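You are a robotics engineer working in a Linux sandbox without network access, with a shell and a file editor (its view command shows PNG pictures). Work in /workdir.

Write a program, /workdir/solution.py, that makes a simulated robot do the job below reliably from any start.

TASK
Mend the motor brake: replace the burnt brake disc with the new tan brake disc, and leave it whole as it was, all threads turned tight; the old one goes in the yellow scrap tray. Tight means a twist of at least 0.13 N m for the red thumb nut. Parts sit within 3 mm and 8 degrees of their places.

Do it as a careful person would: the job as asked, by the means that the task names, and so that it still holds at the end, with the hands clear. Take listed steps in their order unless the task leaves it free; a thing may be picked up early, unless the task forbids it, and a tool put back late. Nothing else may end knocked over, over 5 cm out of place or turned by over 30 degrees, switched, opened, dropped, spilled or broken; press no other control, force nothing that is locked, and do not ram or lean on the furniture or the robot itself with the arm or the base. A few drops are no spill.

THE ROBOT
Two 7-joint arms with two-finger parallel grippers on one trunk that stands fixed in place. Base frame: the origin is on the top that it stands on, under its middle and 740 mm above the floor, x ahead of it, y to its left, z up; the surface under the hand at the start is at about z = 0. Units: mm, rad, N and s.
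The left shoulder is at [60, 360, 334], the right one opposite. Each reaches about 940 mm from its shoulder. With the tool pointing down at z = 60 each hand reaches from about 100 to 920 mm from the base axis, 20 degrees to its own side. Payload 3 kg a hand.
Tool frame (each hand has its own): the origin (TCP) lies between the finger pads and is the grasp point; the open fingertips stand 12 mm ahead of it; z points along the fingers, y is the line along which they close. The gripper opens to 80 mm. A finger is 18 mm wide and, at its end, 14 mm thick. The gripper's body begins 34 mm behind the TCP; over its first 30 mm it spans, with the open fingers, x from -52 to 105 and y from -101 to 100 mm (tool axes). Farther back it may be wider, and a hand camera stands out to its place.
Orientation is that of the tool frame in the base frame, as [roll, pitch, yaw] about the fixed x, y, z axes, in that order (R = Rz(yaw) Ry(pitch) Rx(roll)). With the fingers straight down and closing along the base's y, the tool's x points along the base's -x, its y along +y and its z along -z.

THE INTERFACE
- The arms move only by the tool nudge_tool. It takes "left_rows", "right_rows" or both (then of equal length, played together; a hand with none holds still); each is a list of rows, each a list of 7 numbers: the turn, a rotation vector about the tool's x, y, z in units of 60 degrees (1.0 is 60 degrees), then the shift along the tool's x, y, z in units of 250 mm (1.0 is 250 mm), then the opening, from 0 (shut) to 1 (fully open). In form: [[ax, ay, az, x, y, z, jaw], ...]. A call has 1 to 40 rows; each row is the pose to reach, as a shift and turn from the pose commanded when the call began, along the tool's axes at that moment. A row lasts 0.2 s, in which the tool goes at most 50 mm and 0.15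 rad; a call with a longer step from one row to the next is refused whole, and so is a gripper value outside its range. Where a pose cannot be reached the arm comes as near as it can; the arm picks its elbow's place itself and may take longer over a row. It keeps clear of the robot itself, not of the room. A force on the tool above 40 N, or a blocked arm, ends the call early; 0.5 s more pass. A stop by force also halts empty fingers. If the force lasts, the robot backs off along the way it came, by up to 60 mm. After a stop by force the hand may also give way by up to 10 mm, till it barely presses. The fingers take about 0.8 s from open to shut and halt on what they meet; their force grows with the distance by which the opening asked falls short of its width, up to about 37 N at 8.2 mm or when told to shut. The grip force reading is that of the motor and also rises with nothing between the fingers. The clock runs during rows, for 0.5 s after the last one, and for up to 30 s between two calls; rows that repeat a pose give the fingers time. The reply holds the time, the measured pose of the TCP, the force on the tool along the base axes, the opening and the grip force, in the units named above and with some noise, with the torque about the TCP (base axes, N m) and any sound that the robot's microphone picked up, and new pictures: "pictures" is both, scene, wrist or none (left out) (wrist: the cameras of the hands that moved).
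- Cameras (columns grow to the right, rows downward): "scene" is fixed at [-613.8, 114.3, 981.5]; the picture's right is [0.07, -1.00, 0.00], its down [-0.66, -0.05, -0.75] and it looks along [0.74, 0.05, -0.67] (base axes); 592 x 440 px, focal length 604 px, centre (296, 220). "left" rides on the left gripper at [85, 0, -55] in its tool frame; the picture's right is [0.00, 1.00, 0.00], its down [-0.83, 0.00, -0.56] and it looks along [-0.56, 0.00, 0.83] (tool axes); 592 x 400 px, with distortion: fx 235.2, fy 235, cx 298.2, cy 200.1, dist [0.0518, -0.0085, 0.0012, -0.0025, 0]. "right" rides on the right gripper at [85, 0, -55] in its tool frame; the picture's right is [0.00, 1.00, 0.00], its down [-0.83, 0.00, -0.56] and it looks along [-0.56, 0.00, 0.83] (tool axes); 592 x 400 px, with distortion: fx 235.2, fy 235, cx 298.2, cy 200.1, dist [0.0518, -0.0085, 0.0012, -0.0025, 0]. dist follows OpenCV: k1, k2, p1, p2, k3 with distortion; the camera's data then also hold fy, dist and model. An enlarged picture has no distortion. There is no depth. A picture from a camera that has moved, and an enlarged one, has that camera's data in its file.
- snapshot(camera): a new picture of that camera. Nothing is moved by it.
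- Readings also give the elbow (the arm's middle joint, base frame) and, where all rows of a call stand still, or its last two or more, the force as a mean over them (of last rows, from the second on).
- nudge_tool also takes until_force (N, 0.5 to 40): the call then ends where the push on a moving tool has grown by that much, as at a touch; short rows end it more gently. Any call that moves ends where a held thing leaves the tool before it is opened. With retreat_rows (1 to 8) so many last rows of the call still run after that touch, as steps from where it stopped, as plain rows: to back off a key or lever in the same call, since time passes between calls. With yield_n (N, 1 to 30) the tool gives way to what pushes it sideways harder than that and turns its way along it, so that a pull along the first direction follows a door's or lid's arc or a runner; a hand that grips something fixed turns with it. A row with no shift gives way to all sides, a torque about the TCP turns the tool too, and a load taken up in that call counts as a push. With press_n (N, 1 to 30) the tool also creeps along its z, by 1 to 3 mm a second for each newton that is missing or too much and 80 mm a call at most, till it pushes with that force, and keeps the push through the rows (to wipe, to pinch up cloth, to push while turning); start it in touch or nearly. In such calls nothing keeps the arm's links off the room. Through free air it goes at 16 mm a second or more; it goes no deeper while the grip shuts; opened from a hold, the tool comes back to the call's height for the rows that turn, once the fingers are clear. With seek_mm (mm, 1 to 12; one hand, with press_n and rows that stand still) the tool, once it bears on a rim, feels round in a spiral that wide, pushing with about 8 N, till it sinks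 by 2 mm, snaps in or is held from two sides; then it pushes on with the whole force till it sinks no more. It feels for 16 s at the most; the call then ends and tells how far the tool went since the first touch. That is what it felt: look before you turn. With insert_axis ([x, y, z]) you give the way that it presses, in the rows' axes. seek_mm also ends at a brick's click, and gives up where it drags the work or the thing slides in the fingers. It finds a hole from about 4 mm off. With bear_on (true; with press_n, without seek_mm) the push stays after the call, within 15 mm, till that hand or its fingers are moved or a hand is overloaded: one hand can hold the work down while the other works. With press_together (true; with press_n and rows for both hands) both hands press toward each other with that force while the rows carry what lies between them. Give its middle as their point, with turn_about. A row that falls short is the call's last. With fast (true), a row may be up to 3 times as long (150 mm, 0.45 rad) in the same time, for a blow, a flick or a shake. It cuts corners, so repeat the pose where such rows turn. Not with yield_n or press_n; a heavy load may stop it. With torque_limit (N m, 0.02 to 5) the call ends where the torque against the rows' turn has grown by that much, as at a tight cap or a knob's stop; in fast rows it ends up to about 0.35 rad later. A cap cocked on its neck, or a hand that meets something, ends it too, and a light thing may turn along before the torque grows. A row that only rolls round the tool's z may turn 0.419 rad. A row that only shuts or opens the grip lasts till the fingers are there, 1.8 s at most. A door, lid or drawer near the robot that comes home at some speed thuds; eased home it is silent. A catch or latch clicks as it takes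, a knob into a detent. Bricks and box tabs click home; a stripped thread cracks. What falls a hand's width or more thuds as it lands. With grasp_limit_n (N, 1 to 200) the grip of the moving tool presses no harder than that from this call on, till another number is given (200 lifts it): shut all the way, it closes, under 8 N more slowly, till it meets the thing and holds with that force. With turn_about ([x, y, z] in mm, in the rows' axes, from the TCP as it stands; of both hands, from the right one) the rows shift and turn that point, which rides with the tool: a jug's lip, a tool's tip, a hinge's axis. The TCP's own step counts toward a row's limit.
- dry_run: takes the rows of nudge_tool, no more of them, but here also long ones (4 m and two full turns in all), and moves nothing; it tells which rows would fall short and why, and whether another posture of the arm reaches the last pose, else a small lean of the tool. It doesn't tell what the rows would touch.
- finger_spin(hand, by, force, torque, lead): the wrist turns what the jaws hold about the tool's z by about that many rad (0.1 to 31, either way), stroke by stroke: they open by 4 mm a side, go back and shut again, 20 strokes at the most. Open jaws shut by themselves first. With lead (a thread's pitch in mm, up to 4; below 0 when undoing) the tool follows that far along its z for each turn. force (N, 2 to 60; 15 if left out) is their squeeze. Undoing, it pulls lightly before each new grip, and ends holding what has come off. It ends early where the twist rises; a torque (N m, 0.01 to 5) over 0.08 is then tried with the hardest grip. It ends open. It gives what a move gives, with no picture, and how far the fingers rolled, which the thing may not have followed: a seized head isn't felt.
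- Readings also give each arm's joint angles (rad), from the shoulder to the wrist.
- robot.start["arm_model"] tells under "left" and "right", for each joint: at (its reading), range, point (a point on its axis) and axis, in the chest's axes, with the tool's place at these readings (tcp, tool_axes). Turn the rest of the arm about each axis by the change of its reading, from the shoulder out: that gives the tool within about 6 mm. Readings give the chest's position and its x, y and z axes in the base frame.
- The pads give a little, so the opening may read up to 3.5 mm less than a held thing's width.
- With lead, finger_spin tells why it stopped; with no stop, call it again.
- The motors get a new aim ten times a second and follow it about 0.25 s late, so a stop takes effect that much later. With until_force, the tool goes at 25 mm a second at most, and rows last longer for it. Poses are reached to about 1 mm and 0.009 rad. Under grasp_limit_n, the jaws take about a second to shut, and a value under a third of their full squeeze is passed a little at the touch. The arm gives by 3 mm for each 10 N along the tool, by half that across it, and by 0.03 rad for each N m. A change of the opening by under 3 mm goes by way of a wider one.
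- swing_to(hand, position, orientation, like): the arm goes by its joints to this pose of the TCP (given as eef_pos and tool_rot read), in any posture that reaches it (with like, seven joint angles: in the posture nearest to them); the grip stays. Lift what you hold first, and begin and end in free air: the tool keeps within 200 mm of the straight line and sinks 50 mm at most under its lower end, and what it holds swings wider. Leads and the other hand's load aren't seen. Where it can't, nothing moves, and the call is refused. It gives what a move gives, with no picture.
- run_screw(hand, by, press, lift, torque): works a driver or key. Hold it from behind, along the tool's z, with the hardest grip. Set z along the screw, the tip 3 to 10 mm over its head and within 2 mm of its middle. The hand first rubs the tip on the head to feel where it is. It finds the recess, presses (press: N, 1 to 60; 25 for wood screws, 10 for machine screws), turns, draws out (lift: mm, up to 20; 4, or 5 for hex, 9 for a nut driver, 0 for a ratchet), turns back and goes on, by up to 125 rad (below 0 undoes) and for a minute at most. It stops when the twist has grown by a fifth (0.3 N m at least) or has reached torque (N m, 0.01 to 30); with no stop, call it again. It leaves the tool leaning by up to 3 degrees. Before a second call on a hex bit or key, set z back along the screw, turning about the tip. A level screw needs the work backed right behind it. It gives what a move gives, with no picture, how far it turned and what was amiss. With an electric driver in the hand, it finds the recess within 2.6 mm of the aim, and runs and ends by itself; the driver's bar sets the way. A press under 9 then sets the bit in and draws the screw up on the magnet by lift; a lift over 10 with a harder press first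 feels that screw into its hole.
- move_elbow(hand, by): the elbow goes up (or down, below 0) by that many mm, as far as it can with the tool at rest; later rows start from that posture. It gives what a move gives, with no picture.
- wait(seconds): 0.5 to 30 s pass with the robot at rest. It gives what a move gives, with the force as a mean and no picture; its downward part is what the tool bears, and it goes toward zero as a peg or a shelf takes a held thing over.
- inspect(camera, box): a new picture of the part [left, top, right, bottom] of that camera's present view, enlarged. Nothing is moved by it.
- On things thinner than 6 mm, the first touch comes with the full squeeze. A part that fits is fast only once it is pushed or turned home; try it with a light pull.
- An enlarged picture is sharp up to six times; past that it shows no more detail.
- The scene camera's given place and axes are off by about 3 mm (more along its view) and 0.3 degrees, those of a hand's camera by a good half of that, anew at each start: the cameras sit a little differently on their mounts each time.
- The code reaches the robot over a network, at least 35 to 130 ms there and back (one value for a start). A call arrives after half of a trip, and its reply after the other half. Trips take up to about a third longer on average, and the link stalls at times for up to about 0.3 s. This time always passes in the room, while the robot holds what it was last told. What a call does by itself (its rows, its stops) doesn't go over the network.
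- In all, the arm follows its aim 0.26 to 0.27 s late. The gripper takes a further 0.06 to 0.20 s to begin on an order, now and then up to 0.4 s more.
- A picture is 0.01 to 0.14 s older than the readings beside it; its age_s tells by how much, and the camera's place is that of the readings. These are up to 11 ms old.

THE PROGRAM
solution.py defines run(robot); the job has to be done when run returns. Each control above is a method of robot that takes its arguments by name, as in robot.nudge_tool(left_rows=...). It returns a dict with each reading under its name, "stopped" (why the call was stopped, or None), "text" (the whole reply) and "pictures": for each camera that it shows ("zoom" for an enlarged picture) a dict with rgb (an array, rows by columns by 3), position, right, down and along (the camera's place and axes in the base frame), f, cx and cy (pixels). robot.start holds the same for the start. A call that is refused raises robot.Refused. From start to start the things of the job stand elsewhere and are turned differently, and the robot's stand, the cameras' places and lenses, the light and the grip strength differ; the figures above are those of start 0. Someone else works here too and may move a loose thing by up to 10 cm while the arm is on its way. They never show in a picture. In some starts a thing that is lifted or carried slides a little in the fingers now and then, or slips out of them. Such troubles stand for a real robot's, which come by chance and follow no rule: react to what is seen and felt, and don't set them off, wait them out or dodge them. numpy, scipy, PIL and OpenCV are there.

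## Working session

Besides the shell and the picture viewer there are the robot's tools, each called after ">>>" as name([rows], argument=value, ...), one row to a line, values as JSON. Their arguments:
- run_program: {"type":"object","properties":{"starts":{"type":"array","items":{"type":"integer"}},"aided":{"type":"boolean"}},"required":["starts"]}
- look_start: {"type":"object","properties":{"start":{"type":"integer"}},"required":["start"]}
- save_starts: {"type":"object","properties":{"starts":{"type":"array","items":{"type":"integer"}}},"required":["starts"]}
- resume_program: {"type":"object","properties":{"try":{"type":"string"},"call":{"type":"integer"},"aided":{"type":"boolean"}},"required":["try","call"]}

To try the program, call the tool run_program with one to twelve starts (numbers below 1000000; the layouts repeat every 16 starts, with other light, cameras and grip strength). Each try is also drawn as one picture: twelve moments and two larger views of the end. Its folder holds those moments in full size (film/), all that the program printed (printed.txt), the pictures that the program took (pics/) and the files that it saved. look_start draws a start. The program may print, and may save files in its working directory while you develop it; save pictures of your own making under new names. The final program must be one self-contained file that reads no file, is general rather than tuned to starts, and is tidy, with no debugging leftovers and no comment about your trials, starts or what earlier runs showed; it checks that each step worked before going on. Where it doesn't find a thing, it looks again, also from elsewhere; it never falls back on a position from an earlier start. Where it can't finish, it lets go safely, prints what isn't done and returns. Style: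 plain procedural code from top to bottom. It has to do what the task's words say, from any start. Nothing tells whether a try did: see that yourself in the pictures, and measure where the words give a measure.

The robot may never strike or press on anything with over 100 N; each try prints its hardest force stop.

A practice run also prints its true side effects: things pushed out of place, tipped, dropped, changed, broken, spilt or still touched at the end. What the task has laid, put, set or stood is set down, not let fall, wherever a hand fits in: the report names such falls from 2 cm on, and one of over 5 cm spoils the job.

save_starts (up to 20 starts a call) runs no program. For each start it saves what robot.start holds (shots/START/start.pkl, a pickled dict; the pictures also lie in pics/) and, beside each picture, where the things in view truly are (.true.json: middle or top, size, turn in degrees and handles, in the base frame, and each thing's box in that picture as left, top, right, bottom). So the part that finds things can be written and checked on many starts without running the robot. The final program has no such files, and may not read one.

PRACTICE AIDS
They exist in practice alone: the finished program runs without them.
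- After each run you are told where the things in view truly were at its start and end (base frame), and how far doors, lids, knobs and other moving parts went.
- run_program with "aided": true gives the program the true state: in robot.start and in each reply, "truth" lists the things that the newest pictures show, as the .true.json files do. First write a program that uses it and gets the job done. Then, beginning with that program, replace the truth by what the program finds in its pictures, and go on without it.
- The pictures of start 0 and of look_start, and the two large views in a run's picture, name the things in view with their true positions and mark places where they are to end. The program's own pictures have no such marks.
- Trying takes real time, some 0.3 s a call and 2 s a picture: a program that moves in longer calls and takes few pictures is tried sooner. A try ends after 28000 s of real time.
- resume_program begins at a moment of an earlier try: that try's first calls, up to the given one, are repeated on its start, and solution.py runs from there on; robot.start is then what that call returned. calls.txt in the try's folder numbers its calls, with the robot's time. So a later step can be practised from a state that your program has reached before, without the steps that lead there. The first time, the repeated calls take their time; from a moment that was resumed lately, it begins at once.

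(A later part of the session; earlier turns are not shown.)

```bash
cd /workdir; sed -n 860,1260p dev/main.py
```

```text
    radius, cells = PARTS[kind_of(name)]["radius"], GRID[::3, ::3]

    def distance(point):
        return np.linalg.norm(cells - point[:2], axis=-1)

    reach, brake = distance(world["shoulder"]), distance(seats["cover"])
    tall = 50 * (name == "cover")
    # Each margin with the least that it may be, and what it should be.
    margins = [(world["room"][::3, ::3] - radius, 12, 35), (world["edge"][::3, ::3], 125, 190),
               (reach, 350, 420), (-reach, -785, -690 - tall), (brake - radius, 100 + tall, 135 + 3 * tall),
               (cells[..., 0], 60, 130), (distance(np.zeros(2)), 150, 200),
               (distance(world["left shoulder"]), 220, 300),
               (gap(np.dstack([cells, 0 * reach]), world["tray"]) - radius, 15 + tall, 40 + tall)]
    for other, place in others.items():
        wide = 50 * ("cover" in (name, other))
        margins.append((distance(place) - radius - PARTS[kind_of(other)]["radius"], 20 + wide / 2, 45 + wide))
    margins += [(distance(point) - radius, 70, 80) for point in world["occupied"]]
    good = np.all([margin > least for margin, least, _ in margins], axis=0)
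    cost = brake / 200 + sum(np.clip((fair - margin) / (fair - least), 0, 1) ** 2 for margin, least, fair in margins)
    return [np.array([*cell, 0]) for cell in cells[good][np.argsort(cost[good])]]


def parking_poses(name):
    """Poses that stand the held part on the bench, leaving room for the plate while that is to come."""
    others, opening = dict(places), max(PARTS[kind_of(name)]["opening"], held["width"] + 8)
    leans = np.linspace(np.clip(held["lean"], -0.7, 1.1), 0, 12) if held["askew"] else [held["lean"]]
    if on_brake("plate"):
        for at in free_spots("plate", others):
            if free_poses(lambda *angles: grip_pose("plate", at, *angles), 56, (), [0], 0, 10):
                others["plate"] = np.array([*at, 0])
                break
    for at in free_spots(name, others):
        poses = free_poses(lambda *angles: carry_pose(at, *angles), opening, (), leans, hand()[3], 10)
        yield from [pose for pose in poses if pose[3] - bearing(at) < 2.4][:1]


def park(robot):
    """Stand the held part on a free spot of the bench."""
    name = held["name"]
    for _ in range(4):
        pose = approach(robot, parking_poses(name), 35)
        if lower(robot, pose):
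            release(robot)
            (places if name in places else doubts)[name][2] = 0
            return
        world["occupied"].append(pose[:2])
    raise RuntimeError(f"there is no free spot for the {name}")


def insert(robot, name):
    """Set the held part on its seat and press it home."""
    part, seat = PARTS[kind_of(name)], seats[name]
    match = hand()[3] + wrap(seat[3] - held_place()[3])
    yaws = match + (part["period"] or np.pi / 12) * np.arange(-24, 25)
    yaws = sorted(yaws, key=lambda yaw: abs(yaw - hand()[3]) + (0 if name == "disc" else 9 * abs(wrap(yaw - match))))
    poses = (carry_pose(seat, yaw, 0) for yaw in yaws)
    pose = approach(robot, (pose for pose in poses if in_reach(pose) and clearance([pose], 60, fitted()) > 5), 135 - seat[2])
    feel_in(robot, pose, part["entry"] - seat[2])
    play(robot, [roll_row(0)] * 8, press_n=12)


def feel_in(robot, pose, depth):
    """Lower the held part into its fit, feeling round about wherever it stands up on an edge."""
    move(robot, raised(pose, depth + 8), step=5, until_force=4)
    move(robot, raised(pose, -5), step=2, until_force=4)
    for twist in (0, 0, 0.07, -0.14, 0.21, -0.28, None):
        if hand()[2] < pose[2] + min(0.65 * depth, 10):
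            return
        if twist is None or (twist and not PARTS[kind_of(held["name"])]["period"]):
            raise RuntimeError(f"the {held['name']} does not go on")
        if twist:
            play(robot, [roll_row(twist * k / 8) for k in range(1, 9)], press_n=6, torque_limit=0.12)
        play(robot, [roll_row(0)] * 5, press_n=10, seek_mm=4)


def feel_height(robot, name):
    """How far a part under the hand stands over its seat, felt with the fingertips."""
    opening, level = PARTS[kind_of(name)]["probe"]
    pose = np.array([*seats[name][:2], seats[name][2] + level + 12, hand()[3], 0])
    set_jaws(robot, opening)
    move(robot, raised(pose, -5), step=1.3, until_force=3)
    height = hand()[2] - pose[2]
    move(robot, raised(hand(), 25))
    return height


# ---------------------------------------------------------------- the nuts

def stroke_middle(name):
    """The yaw at which the jaws stand square to the line from a stud to the shaft."""
    seat = seats[name]
    inward = np.arctan2(*(seats["plate"] - seat)[1::-1])
    for yaw in sorted(inward + np.pi * np.arange(-2, 3), key=lambda yaw: abs(yaw - bearing(seat) - 0.8)):
        poses = [grip_pose("nut", seat, yaw + end * STROKE / 2, 0) for end in (-1, 0, 1)]
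        if all(map(in_reach, poses)) and clearance(poses, 27, fitted()).min() > 5:
            return yaw
    raise RuntimeError(f"there is no room to turn {name}")


def stroke_pose(name, way):
    """The pose from which a nut on its stud is turned; way 1 does it up."""
    return grip_pose("nut", places[name], stroke_middle(name) + way * STROKE / 2, 0)


def reach_nut(robot, name, way):
    """Bring the open fingers down round a nut on its stud."""
    set_jaws(robot, PARTS["nut"]["opening"])
    pose = approach(robot, [stroke_pose(name, way)], 30)
    if not move(robot, pose, step=4, until_force=6):
        raise RuntimeError(f"the hand met something over {name}")


def grip_anew(robot, name, way):
    """Let go of the nut, roll back to the beginning of a stroke and grip it there."""
    pose = stroke_pose(name, way)
    set_jaws(robot, PARTS["nut"]["opening"])
    back = hand()[3] - pose[3]
    if abs(back) > 0.1:
        play(robot, [roll_row(back * k / 5, world["opening"]) for k in range(1, 6)])
    move(robot, pose)
    set_jaws(robot, 0)
    if abs(now["right_grip_width"] - PARTS["nut"]["width"]) > 2.5:
        del places[name]
        raise RuntimeError(f"{name} is not on its stud")


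def strokes(robot, name, way, **options):
    """Give a nut four strokes, about one turn, and end with it gripped; tell whether they ran through."""
    grip_anew(robot, name, way)
    forth = [roll_row(way * STROKE * k / 4) for k in range(5)]
    back = [roll_row(way * STROKE * k / 4, PARTS["nut"]["opening"]) for k in range(4, -1, -1)]
    height = places[name][2] - seats[name][2] - way * 4 * STROKE / (2 * np.pi)
    places[name] = seats[name] + [0, 0, np.clip(height, 0, THREAD), 0]
    return play(robot, forth[1:] + (back + forth) * 3, **options)


def comes_off(robot):
    """Pull lightly at the gripped nut and tell whether it follows."""
    start = hand()
    move(robot, raised(start, 4), step=2)
    return hand()[2] - start[2] > 2 and now["right_contact_force"][2] > -3


def unscrew(robot, name):
    reach_nut(robot, name, -1)
    for _ in range(12):
        strokes(robot, name, -1)
        if places[name][2] > seats[name][2] + THREAD - 0.1:
            low = hand()[2]
            if comes_off(robot):
                return grasp(robot, name, places[name][:3] + (hand()[2] - low) * UP, np.eye(3))
    raise RuntimeError(f"{name} does not come off")


def set_on_stud(robot, name):
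    loose, middle = loose_seat(name), stroke_middle(name)
    pose = approach(robot, [carry_pose(loose, np.clip(hand()[3], middle - 0.6, middle + 0.6), 0)], 30)
    feel_in(robot, pose, PARTS["nut"]["entry"] - loose[2])
    held.clear()
    places[name] = loose


def run_down(robot, name):
    """Start the nut between the fingers on its thread, and turn it till it bears."""
    for _ in range(4):
        strokes(robot, name, 1, press_n=4, torque_limit=0.12)
        if not comes_off(robot):
            break
        move(robot, raised(hand(), -8), step=1.5, until_force=3)
        places[name] = loose_seat(name)
    else:
        raise RuntimeError(f"{name} does not take the thread")
    for _ in range(12):
        if not strokes(robot, name, 1, torque_limit=0.1):
            set_jaws(robot, PARTS["nut"]["opening"])
            move(robot, raised(hand(), 30))
            height = feel_height(robot, name)
            places[name] = seats[name] + [0, 0, np.clip(height, 0, THREAD), 0]
            if height < 1.3:
                return
            reach_nut(robot, name, 1)
    raise RuntimeError(f"{name} does not run down")


def turn_against(robot, name, twist):
    """Do a nut up by one slow stroke, as far as this twist takes it; return how far the hand turned."""
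    grip_anew(robot, name, 1)
    start = hand()[3]
    play(robot, [roll_row(STROKE * k / 24) for k in range(1, 25)], torque_limit=twist)
    return start - hand()[3]


def tighten(robot, name):
    """Turn a nut well past the twist asked for, till a fresh grip meets a firm twist at once."""
    reach_nut(robot, name, 1)
    for _ in range(4):
        turn_against(robot, name, 0.28)
        turn_against(robot, name, 0.28)
        if turn_against(robot, name, 0.18) < 0.25:
            places[name] = seats[name].copy()
            set_jaws(robot, PARTS["nut"]["opening"])
            move(robot, raised(hand(), 30))
            return
    raise RuntimeError(f"{name} does not get tight")


# ---------------------------------------------------------------- the job

def make_room(robot):
    """Lift both hands and stand the left arm aside."""
    note(robot.nudge_tool(left_rows=[[0, 0, 0, 0, 0, -0.16 * k, 1] for k in (1, 2, 3)],
                          right_rows=[[0, 0, 0, 0, 0, -0.12 * k, 1] for k in (1, 2, 3)]))
    aside = world["left shoulder"] + 480 * heading(1.65)[:2]
    note(robot.swing_to(hand="left", position=[*aside, 620], orientation=[np.pi, 0, 1.65 - np.pi],
                        like=[-1.65, -0.1, 0, 1.5, 0, 1.8, 0]))


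def survey(robot):
    """Find the bare bench, the tray, the brake and the new disc."""
    overhead = lookouts(robot)
    map_bench([dict(robot.start["pictures"][side], opening=80) for side in ("left", "right")] + overhead)
    locate_tray(robot, overhead)
    brakes = spots("brake", overhead)
    if not brakes:
        raise RuntimeError("the brake is nowhere to be seen")
    seats["cover"] = np.array([*brakes[0][:2], PARTS["cover"]["seat"], 0])
    places["cover"] = seats["cover"].copy()
    solids["brake"] = [solid(brakes[0], 72, 125)]
    for at in spots("disc", overhead, [world["tray"], *solids["brake"]])[:1]:
        places["disc"] = np.array([*at, 0])


def take_off(robot, name):
    recover(robot, name)
    if on_brake(name):
        pick(robot, name)
        if name == "cover" and held_place()[2] > 40:
            seats[name] = held_place() * [1, 1, 0, 1] + [0, 0, PARTS[name]["seat"], 0]
        park(robot)


def measure_brake(robot):
    """Find the open brake's axis and studs, and with them the error of the camera's mount."""
    centre, pictures = seats["cover"][:3] * [1, 1, 0], []
    set_jaws(robot, 80)
    for swing, aside, height in ((1.6, 60, 215), (3.0, 80, 165), (1.0, 85, 160), (-0.2, 60, 270), (-1.4, 70, 175)):
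        yaw = bearing(centre) + swing
        approach(robot, [np.array([*(centre + (85 - aside) * heading(yaw) + height * UP), yaw, 0])], 0)
        pictures.append(zoom(robot, centre + 100 * UP, 76))
    values, at = level_view(pictures[0], "red", centre + 102 * UP, np.eye(3), 62)
    yaw = np.angle(np.sum((values > 0.12) * np.exp(3j * np.angle(at)))) / 3
    outline = [(points + at, shade) for kind, at in [("wheel", 108 * UP)] + [("nut", 91 * UP + STUD_RADIUS * heading(k * THIRD)) for k in range(3)]
               for points, shade in PARTS[kind]["outline"]]
    spread = [5, 5, 0, 0, 0, 0.1, 1.7, 1.7, 1.7, 0.003, 0.003, 0.003]
    centre, axes, share = fit_outline(pictures, outline, centre, turn("z", yaw), spread, 4)
    if share < 0.6:
        world["mount"] = np.zeros(6)
        raise RuntimeError("the open brake does not look as it should")
    yaw = yaw_of(axes)
    solids["brake"] = [solid(centre, 82, 12), solid(centre, 68, 78), solid(centre, 10, 122)]
    seats["cover"][:2] = centre[:2]
    for name in ("wheel", "plate", "burnt disc"):
        seats[name] = np.array([*centre[:2], PARTS[kind_of(name)]["seat"], yaw])
    for k, name in enumerate(NUTS):
        seats[name] = np.array([*(centre + STUD_RADIUS * heading(yaw + k * THIRD))[:2], PARTS["nut"]["seat"], 0])
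        solids["brake"] += [solid(seats[name], 6, 87), solid(seats[name], 4, 105)]
    places.update({name: seat.copy() for name, seat in seats.items() if name != "cover"})


def measure_square(robot):
    """Find how the shaft's square is turned, from the hole of the disc on it."""
    seat, pictures = seats["burnt disc"], []
    for swing in (1.4, 0.6, -0.2):
        yaw = bearing(seat) + swing
        approach(robot, [np.array([*(seat[:3] + 65 * heading(yaw) + 100 * UP), yaw, 0])], 0)
        pictures.append(zoom(robot, seat[:3] + 18 * UP, 20))
    seats["disc"] = np.array([*seat[:3], square_turn(pictures, seat[:3], np.eye(3))])


def tray_poses(pose_at, leans):
    """Poses pose_at(spot, yaw, lean) for spots about the middle of the tray's floor."""
    middle, _, _, axes, _, _ = world["tray"]
    floor = [np.array([*(middle + axes @ shift), 4]) for shift in ((0, 0), (14, 0), (-14, 0), (0, 14), (0, -14))]
    return [pose for at in floor
            for pose in free_poses(lambda *angles: pose_at(at, *angles), 38, ["burnt disc"], leans, bearing(at), 2)]


def scrap_old_disc(robot):
    name = "burnt disc"
    recover(robot, name)
    if in_tray(places[name]):
        return
    plans = tray_poses(lambda *plan: grip_pose("burnt", *plan), LEANS[::2])
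    pick(robot, name, sorted(LEANS, key=lambda lean: abs(lean - plans[0][4])) if plans else LEANS)
    for _ in range(4):
        before = world["tray"][0]
        pose = approach(robot, tray_poses(carry_pose, held["lean"] + np.array(LEANS[:9])), 125)
        locate_tray(robot, [look(robot)])
        if np.linalg.norm(world["tray"][0] - before) < 10:
            move(robot, raised(pose, 35), step=15)
            if lower(robot, pose):
                release(robot)
                doubts[name] = places.pop(name)
                recover(robot, name)
                if in_tray(places[name]):
                    return
                break
    raise RuntimeError("the burnt disc is not in the tray")


def pick_upright(robot, name, yaw=None):
    """Take a fresh hold of a part with the hand upright, by way of a free spot if it stands in a tight one."""
    for _ in range(3):
        pick(robot, name, yaw=yaw)
        if abs(held["lean"]) < 0.04:
            return
        park(robot)
    raise RuntimeError(f"the {name} cannot be taken upright")


def refit(robot, name):
    pick_upright(robot, name)
    insert(robot, name)
    release(robot)
    places[name] = seats[name].copy()
    if abs(feel_height(robot, name)) > 1.5:
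        doubts[name] = places.pop(name)
        raise RuntimeError(f"the {name} is not on its seat")


def refit_nut(robot, name):
    recover(robot, name)
    if on_brake(name):
        reach_nut(robot, name, 1)
    else:
        pick_upright(robot, name, stroke_middle(name))
        set_on_stud(robot, name)
    run_down(robot, name)


def withdraw(robot):
    """Set down what is still held, open the hand and lift it clear."""
    if held:
        move(robot, raised(hand(), -hand()[2]), step=3, until_force=4)
        release(robot)
    set_jaws(robot, now["right_grip_width"] + 10)
    move(robot, raised(hand(), max(260 - hand()[2], 0)))


JOB = [
    ("make room", make_room),
    ("look the bench over", survey),
    ("take off the cover", take_off, "cover"),
    ("measure the brake", measure_brake),
    ("take off the code wheel", take_off, "wheel"),
    *[(f"take off {name}", take_off, name) for name in NUTS],
    ("take off the pressure plate", take_off, "plate"),
    ("measure the shaft's square", measure_square),
    ("put the burnt disc in the tray", scrap_old_disc),
    ("fit the new disc", refit, "disc"),
    ("refit the pressure plate", refit, "plate"),
    *[(f"refit {name}", refit_nut, name) for name in NUTS],
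    *[(f"tighten {name}", tighten, name) for name in NUTS],
    ("refit the code wheel", refit, "wheel"),
    ("refit the cover", refit, "cover"),
]


def attempt(robot, text, step, *arguments):
    """Do one step of the job, beginning it anew after a trouble; tell whether it got done."""
    for _ in range(5):
        try:
            if held:
                park(robot)
            step(robot, *arguments)
            return True
        except (RuntimeError, robot.Refused) as trouble:
            print(f"{text}: {trouble}")
            if not held:
                withdraw(robot)
    return False


def begin(robot):
    world.update(aim=np.zeros(3), mount=np.zeros(6), opening=80, occupied=[], failed=[])
    world["lens"] = keep(robot.start, "right")
    for side, key in (("left", "left shoulder"), ("right", "shoulder")):
        world[key] = np.add(robot.start["arm_model"][side]["point"][0], now["chest position"])[:2]
    solids["robot"] = [solid((0, 0), 45, 100), solid((0, 0), 70, 1), solid(world["left shoulder"], 60, 400),
                       solid(world["left shoulder"], 100, 10), solid(world["shoulder"], 100, 10)]
    solids["leaflet"] = []


def run(robot):
    begin(robot)
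    for done, entry in enumerate(JOB):
        if not attempt(robot, *entry):
            print("Not done:", ", ".join(text for text, *_ in JOB[done:]))
            break
    withdraw(robot)
```

```bash
cd /workdir; cat dev/tail.py; cat dev/build.py; cat dev/ov.py; cat dev/ed.py
```

```text
# ======================= development hooks =======================
import pickle, base64, zlib, time, builtins, traceback, functools
np.set_printoptions(precision=2, suppress=True, linewidth=200)
_log = open('log.txt', 'w'); _n = [CALL0]; _depth = [0]; _wall = [1e9]
def L(*a): builtins.print((f"{_n[0]:4d} {now.get('time', 0):6.1f} " + ' '.join(str(x) for x in a)).replace('array', '').replace('np.float64', '').replace('np.', '').replace('  ', ' ').replace('  ', ' ').replace('(right hand): the force on the tool changed by as much as', 'touch'), file=_log, flush=True)
def print(*a): L('!!', *a); 'Not done' in a[0] and builtins.print(*a)
def T(r, names=None):
    t = r.get('truth'); t = t['things'] if isinstance(t, dict) else t
    return [x for x in t or [] if not names or any(n in x['name'] for n in names)]
class Proxy:
    def __init__(s, r): s.r = r; s.start = r.start; s.Refused = r.Refused
    def __getattr__(s, k):
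        def f(**kw):
            _n[0] += 1
            r = getattr(s.r, k)(**kw)
            if k == 'dry_run':
                if 'every row' not in r['text']: L('dry', r['text'][28:120])
                return r
            e = r.get('right_elbow')
            if e: _wall[0] = min(_wall[0], (844 - e[0] + e[1]) / 1.414)
            snd = {a: b for a, b in r.items() if 'sound' in a or 'heard' in a or 'micro' in a}
            if r.get('stopped') or snd or (VERBOSE and k == 'nudge_tool'):
                L('  >', len(kw.get('right_rows', [])), {a: b for a, b in kw.items() if 'rows' not in a}, (r.get('stopped') or '').replace('(right hand): the force on the tool changed by as much as', 'touch').replace('(right hand): ', '')[:60], snd or '', r['right_eef_pos'], 'F', r['right_contact_force'], 'T', r['right_wrist_torque'][2], [x['yaw'] for x in T(r, ['thumb']) if np.linalg.norm(np.subtract(x['centre'][:2], r['right_eef_pos'][:2])) < 4], 'w', r['right_grip_width'])
            if k == 'move_elbow': L('elbow', now['right_elbow'], '->', e, 'tcp', np.subtract(r['right_eef_pos'], now['right_eef_pos']))
            if k == 'inspect' and not VERBOSE is None and False:
                xs = [x for x in T(r) if 'centre' in x and np.linalg.norm(np.array(x['centre'][:2]) - now['right_eef_pos'][:2]) < 25]
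                if xs: L('  true', [(x['name'].split()[-1], x['centre'], x.get('yaw'), x.get('tilt')) for x in xs])
            return r
        return f
def _trace(name, show=lambda a, r: r):
    fn = globals()[name]
    @functools.wraps(fn)
    def g(*a, **k):
        _depth[0] += 1
        try: r = fn(*a, **k)
        finally: _depth[0] -= 1
        L(name, show(a, r)); return r
    globals()[name] = g
_quiet = [0]; _fo = fit_outline
def fit_outline(*a):
    r = _fo(*a)
    if not _quiet[0] and a[1] is not TRAY: L('fit_outline', r[0], np.degrees(Rotation.from_matrix(r[1]).as_rotvec()), round(r[2], 2))
    return r
_ff = fit_fallen
def fit_fallen(pictures, kind, point, reach):
    _quiet[0] = 1; t0 = time.time(); r = _ff(pictures, kind, point, reach); _quiet[0] = 0
    xs = [x for x in T(now, [NAMES[kind]])]
    pickle.dump(([{k: v for k, v in p.items() if k not in ('warm', 'cool', 'light', 'dark', 'red')} for p in pictures], kind, point, reach, dict(places), world['mount'], xs, r), open(f'exam_{_n[0]:04d}.pkl', 'wb'))
    L('EXAM', kind, point.round(), reach, len(pictures), '->', r and ((r[0] + r[1][:, 2] * PARTS[kind]['height'] / 2).round(1), round(np.degrees(np.arccos(r[1][2, 2])))), 'true', [(x['centre'], x['tilt']) for x in xs if np.linalg.norm(x['centre'] - point) < 2 * reach], f'{time.time() - t0:.0f}s')
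    return r
_rng = np.random.default_rng(); _drops = {}; _travel = travel
def travel(robot, way):
    if CHAOS and held and not held['askew'] and not held.get('rolled'):
        held['rolled'] = True; key = (_step[0], held['name'])
        if _rng.random() < CHAOS and _drops.get(key, 0) < 1 + (held['name'] in NUTS):
            _drops[key] = _drops.get(key, 0) + 1
            poses = path(hand(), way, 30)[:37]
            near = [k for k, p in enumerate(poses) if np.linalg.norm(p[:2] - seats['cover'][:2]) < 100 and k > 0]
            k = _rng.choice(near) if near and _rng.random() < 0.75 else _rng.integers(len(poses))
            if held['name'] == 'cover': k = _rng.choice([k for k, p in enumerate(poses) if not 20 < np.linalg.norm(p[:2] - seats['cover'][:2]) < 170])
            rows = rows_for((poses + poses[-1:] * 3)[:k + 3])
            for row in rows[k:]: row[6] = (held['width'] + 14) / 80
            L('CHAOS', held['name'], 'at', poses[k], 'off axis', round(np.linalg.norm(poses[k][:2] - seats['cover'][:2])))
            note(robot.nudge_tool(right_rows=rows)); world['aim'] = tool()[0]
            play(robot, [roll_row(0, 0)]); name = held['name']; held.clear(); raise RuntimeError('chaos: fingers shut on something')
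    return _travel(robot, way)
_step = [0]
NAMES = {'cover': 'cover', 'wheel': 'wheel', 'nut': 'thumb', 'plate': 'plate', 'disc': 'tan brake', 'burnt': 'burnt'}
def truly():
    if not held: return ''
    p = held_place(); xs = [x for x in T(now, [NAMES[kind_of(held['name'])]])]
    if not xs: return 'unseen'
    mid = p[:3] + tool()[1] @ tool_axes(0, held['lean']).T @ [0, 0, PARTS[kind_of(held['name'])]['height'] / 2]
    x = min(xs, key=lambda x: np.linalg.norm(x['centre'] - mid))
    return 'HELD', held['name'], (x['centre'] - mid).round(1), x.get('tilt'), now['right_grip_width']
_trace('approach', lambda a, r: (r, 'q', np.round(now['right_joint angles'], 1), truly()))
_trace('turn_against', lambda a, r: (a[1:], round(r, 2), now['right_wrist_torque'][2], now['right_grip_force'])); _trace('feel_height', lambda a, r: (a[1], round(r, 1))); _trace('lower', lambda a, r: (r, hand()[2] - a[1][2])); _trace('comes_off', lambda a, r: (r, now['right_contact_force']))
_trace('square_turn', lambda a, r: np.degrees(r)); _trace('locate_tray', lambda a, r: world['tray'][0])
_trace('grasp', lambda a, r: (a[1], held['at'], round(held['lean'], 2), now['right_grip_width'], now['right_grip_force'], now['right_contact_force']))
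_trace('feel_in', lambda a, r: hand() - a[1]); _trace('measure_brake', lambda a, r: (world['mount'] * [1, 1, 1, 1e3, 1e3, 1e3], seats['plate']))
_pics = [0]; _keep = keep
def keep(reply, name):
    p = _keep(reply, name); _pics[0] += 1
    pickle.dump((dict(p), world.get('mount'), dict(held), T(reply)), open(f'pic_{_n[0]:04d}.pkl', 'wb')); return p
_play = play
def play(robot, rows, **options):
    name, z0 = held.get('name'), hand()
    try: return _play(robot, rows, **options)
    except RuntimeError:
        at = hand(); L('SLIP', name, 'from', z0, 'at', at)
        robot.wait(seconds=0.7); r = robot.snapshot(camera='scene'); xs = T(r, [NAMES[kind_of(name)]]); L('LANDED', name, [(x['centre'], x['yaw'], x['tilt']) for x in xs])
        raise
def run(robot):
    robot = Proxy(robot); t0 = time.time()
    if STATE:
        note(robot.start)
        for d, v in zip((world, solids, places, seats, held), pickle.loads(zlib.decompress(base64.b64decode(STATE)))): d.update(v)
    else: begin(robot)
    try:
        if EXTRA: return extra(robot)
        for i, entry in enumerate(JOB):
            if i < FIRST or i > LAST: continue
            _step[0] = i; L('=====', i, entry[0], f'real {time.time() - t0:.0f} wall {_wall[0]:.0f}')
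            if not attempt(robot, *entry): print('Not done:', entry[0]); break
            pickle.dump((_n[0], (world, solids, places, seats, held)), open(f'state_{i + 1}.pkl', 'wb'))
        withdraw(robot); L('===== end', f'real {time.time() - t0:.0f} wall {_wall[0]:.0f}')
    except Exception: L(traceback.format_exc()); builtins.print('CRASH')
"""build.py [clean] [state=runs/x/state_k.pkl] [last=k] [first=k] [v] [extra=file]"""
import sys,pickle,zlib,base64,numpy as np
a=dict((x.split('=')+[1])[:2] for x in sys.argv[1:])
s=open('/workdir/dev/main.py').read()
if 'clean' not in a:
    st,call,first='',0,0
    if 'state' in a:
        call,d=pickle.load(open(a['state'],'rb')); first=int(a['state'].split('state_')[1][:-4])
        for k in('room','edge'): d[0][k]=d[0][k].round().astype(np.int16)
        d[0]['lens']={k:v for k,v in d[0]['lens'].items() if k not in('warm','cool','light','dark','red')}; d[0]['lens']['rgb']=np.zeros_like(d[0]['lens']['rgb'])
        st=base64.b64encode(zlib.compress(pickle.dumps(d,protocol=4),9)).decode(); print('resume at call',call,'step',first)
    s+=f"\n\nSTATE={st!r}\nCALL0={call}\nFIRST={a.get('first',first)}\nLAST={a.get('last',99)}\nVERBOSE={'v' in a}\nTRUTH={'truth' in a}\nCHAOS={a.get('chaos',0)}\nEXTRA={'extra' in a}\n"+open('/workdir/dev/tail.py').read()
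    if 'extra' in a: s+=open(a['extra']).read()
open('/workdir/solution.py','w').write(s); compile(s,'s','exec'); print(len(s))
"""offline helpers: M = main module; load(pkl); overlay"""
import sys,pickle,importlib.util,numpy as np,cv2
from PIL import Image
spec=importlib.util.spec_from_file_location('M','/workdir/dev/main.py'); M=importlib.util.module_from_spec(spec); spec.loader.exec_module(M)
np.set_printoptions(precision=2,suppress=True,linewidth=200)
def load(f):
    p,mount,held,truth=pickle.load(open(f,'rb')); M.world['mount']=mount if mount is not None else np.zeros(6); return {k:v for k,v in p.items() if k not in('warm','cool','light','dark','red')},held,truth
def state(f):
    n,d=pickle.load(open(f,'rb'))
    for a,b in zip((M.world,M.solids,M.places,M.seats,M.held),d): a.clear(); a.update(b)
    return n
def overlay(p,outline=(),origin=None,axes=None,k=2,span=0.9):
    im=cv2.resize(p['rgb'],None,fx=k,fy=k,interpolation=cv2.INTER_CUBIC)
    for c in outline:
        pts=origin+M.silhouette(p,c[0],origin,axes)[0]@axes.T; px=M.project(p,pts)
        _,e,ac,sh=M.find_edges(p,c,origin,axes,span)
        for a in px: cv2.circle(im,tuple(int(v) for v in (a+.5)*k),k,(255,0,255),-1)
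        for b in e: cv2.circle(im,tuple(int(v) for v in (b+.5)*k),k//2,(0,255,0),-1)
    return im
def sheet(ims,cols,out='/workdir/pics/m.png'):
    h=max(i.shape[0] for i in ims); w=max(i.shape[1] for i in ims); rows=(len(ims)+cols-1)//cols
    W=np.zeros((h*rows,w*cols,3),np.uint8)
    for i,im in enumerate(ims): W[h*(i//cols):h*(i//cols)+im.shape[0],w*(i%cols):w*(i%cols)+im.shape[1]]=im
    Image.fromarray(W).save(out)
if __name__=='__main__':
    cols=int(sys.argv[1]); ims=[]
    for f in sys.argv[2:]:
        im=load(f)[0]['rgb'].copy(); cv2.putText(im,f.split('/')[-2][-12:]+' '+f[-8:-4],(4,14),0,.5,(255,0,255),1); ims.append(im)
    sheet(ims,cols)
import re
P='/workdir/dev/main.py'
class Ed:
    def __init__(s): s.t=open(P).read()
    def rep(s,a,b):
        assert s.t.count(a)==1,(s.t.count(a),a); s.t=s.t.replace(a,b)
    def fn(s,name,new):
        m=re.search(r'^def '+name+r'\(.*?(?=^\S|\Z)',s.t[0:],re.S|re.M)
        i=m.start(); j=re.search(r'\n\n\n|\Z',s.t[i:]).start()+i
        s.t=s.t[:i]+new.strip('\n')+s.t[j:] if new else s.t[:i]+s.t[j+3:]
    def save(s): compile(s.t,'m','exec'); open(P,'w').write(s.t.rstrip('\n')+'\n')
```

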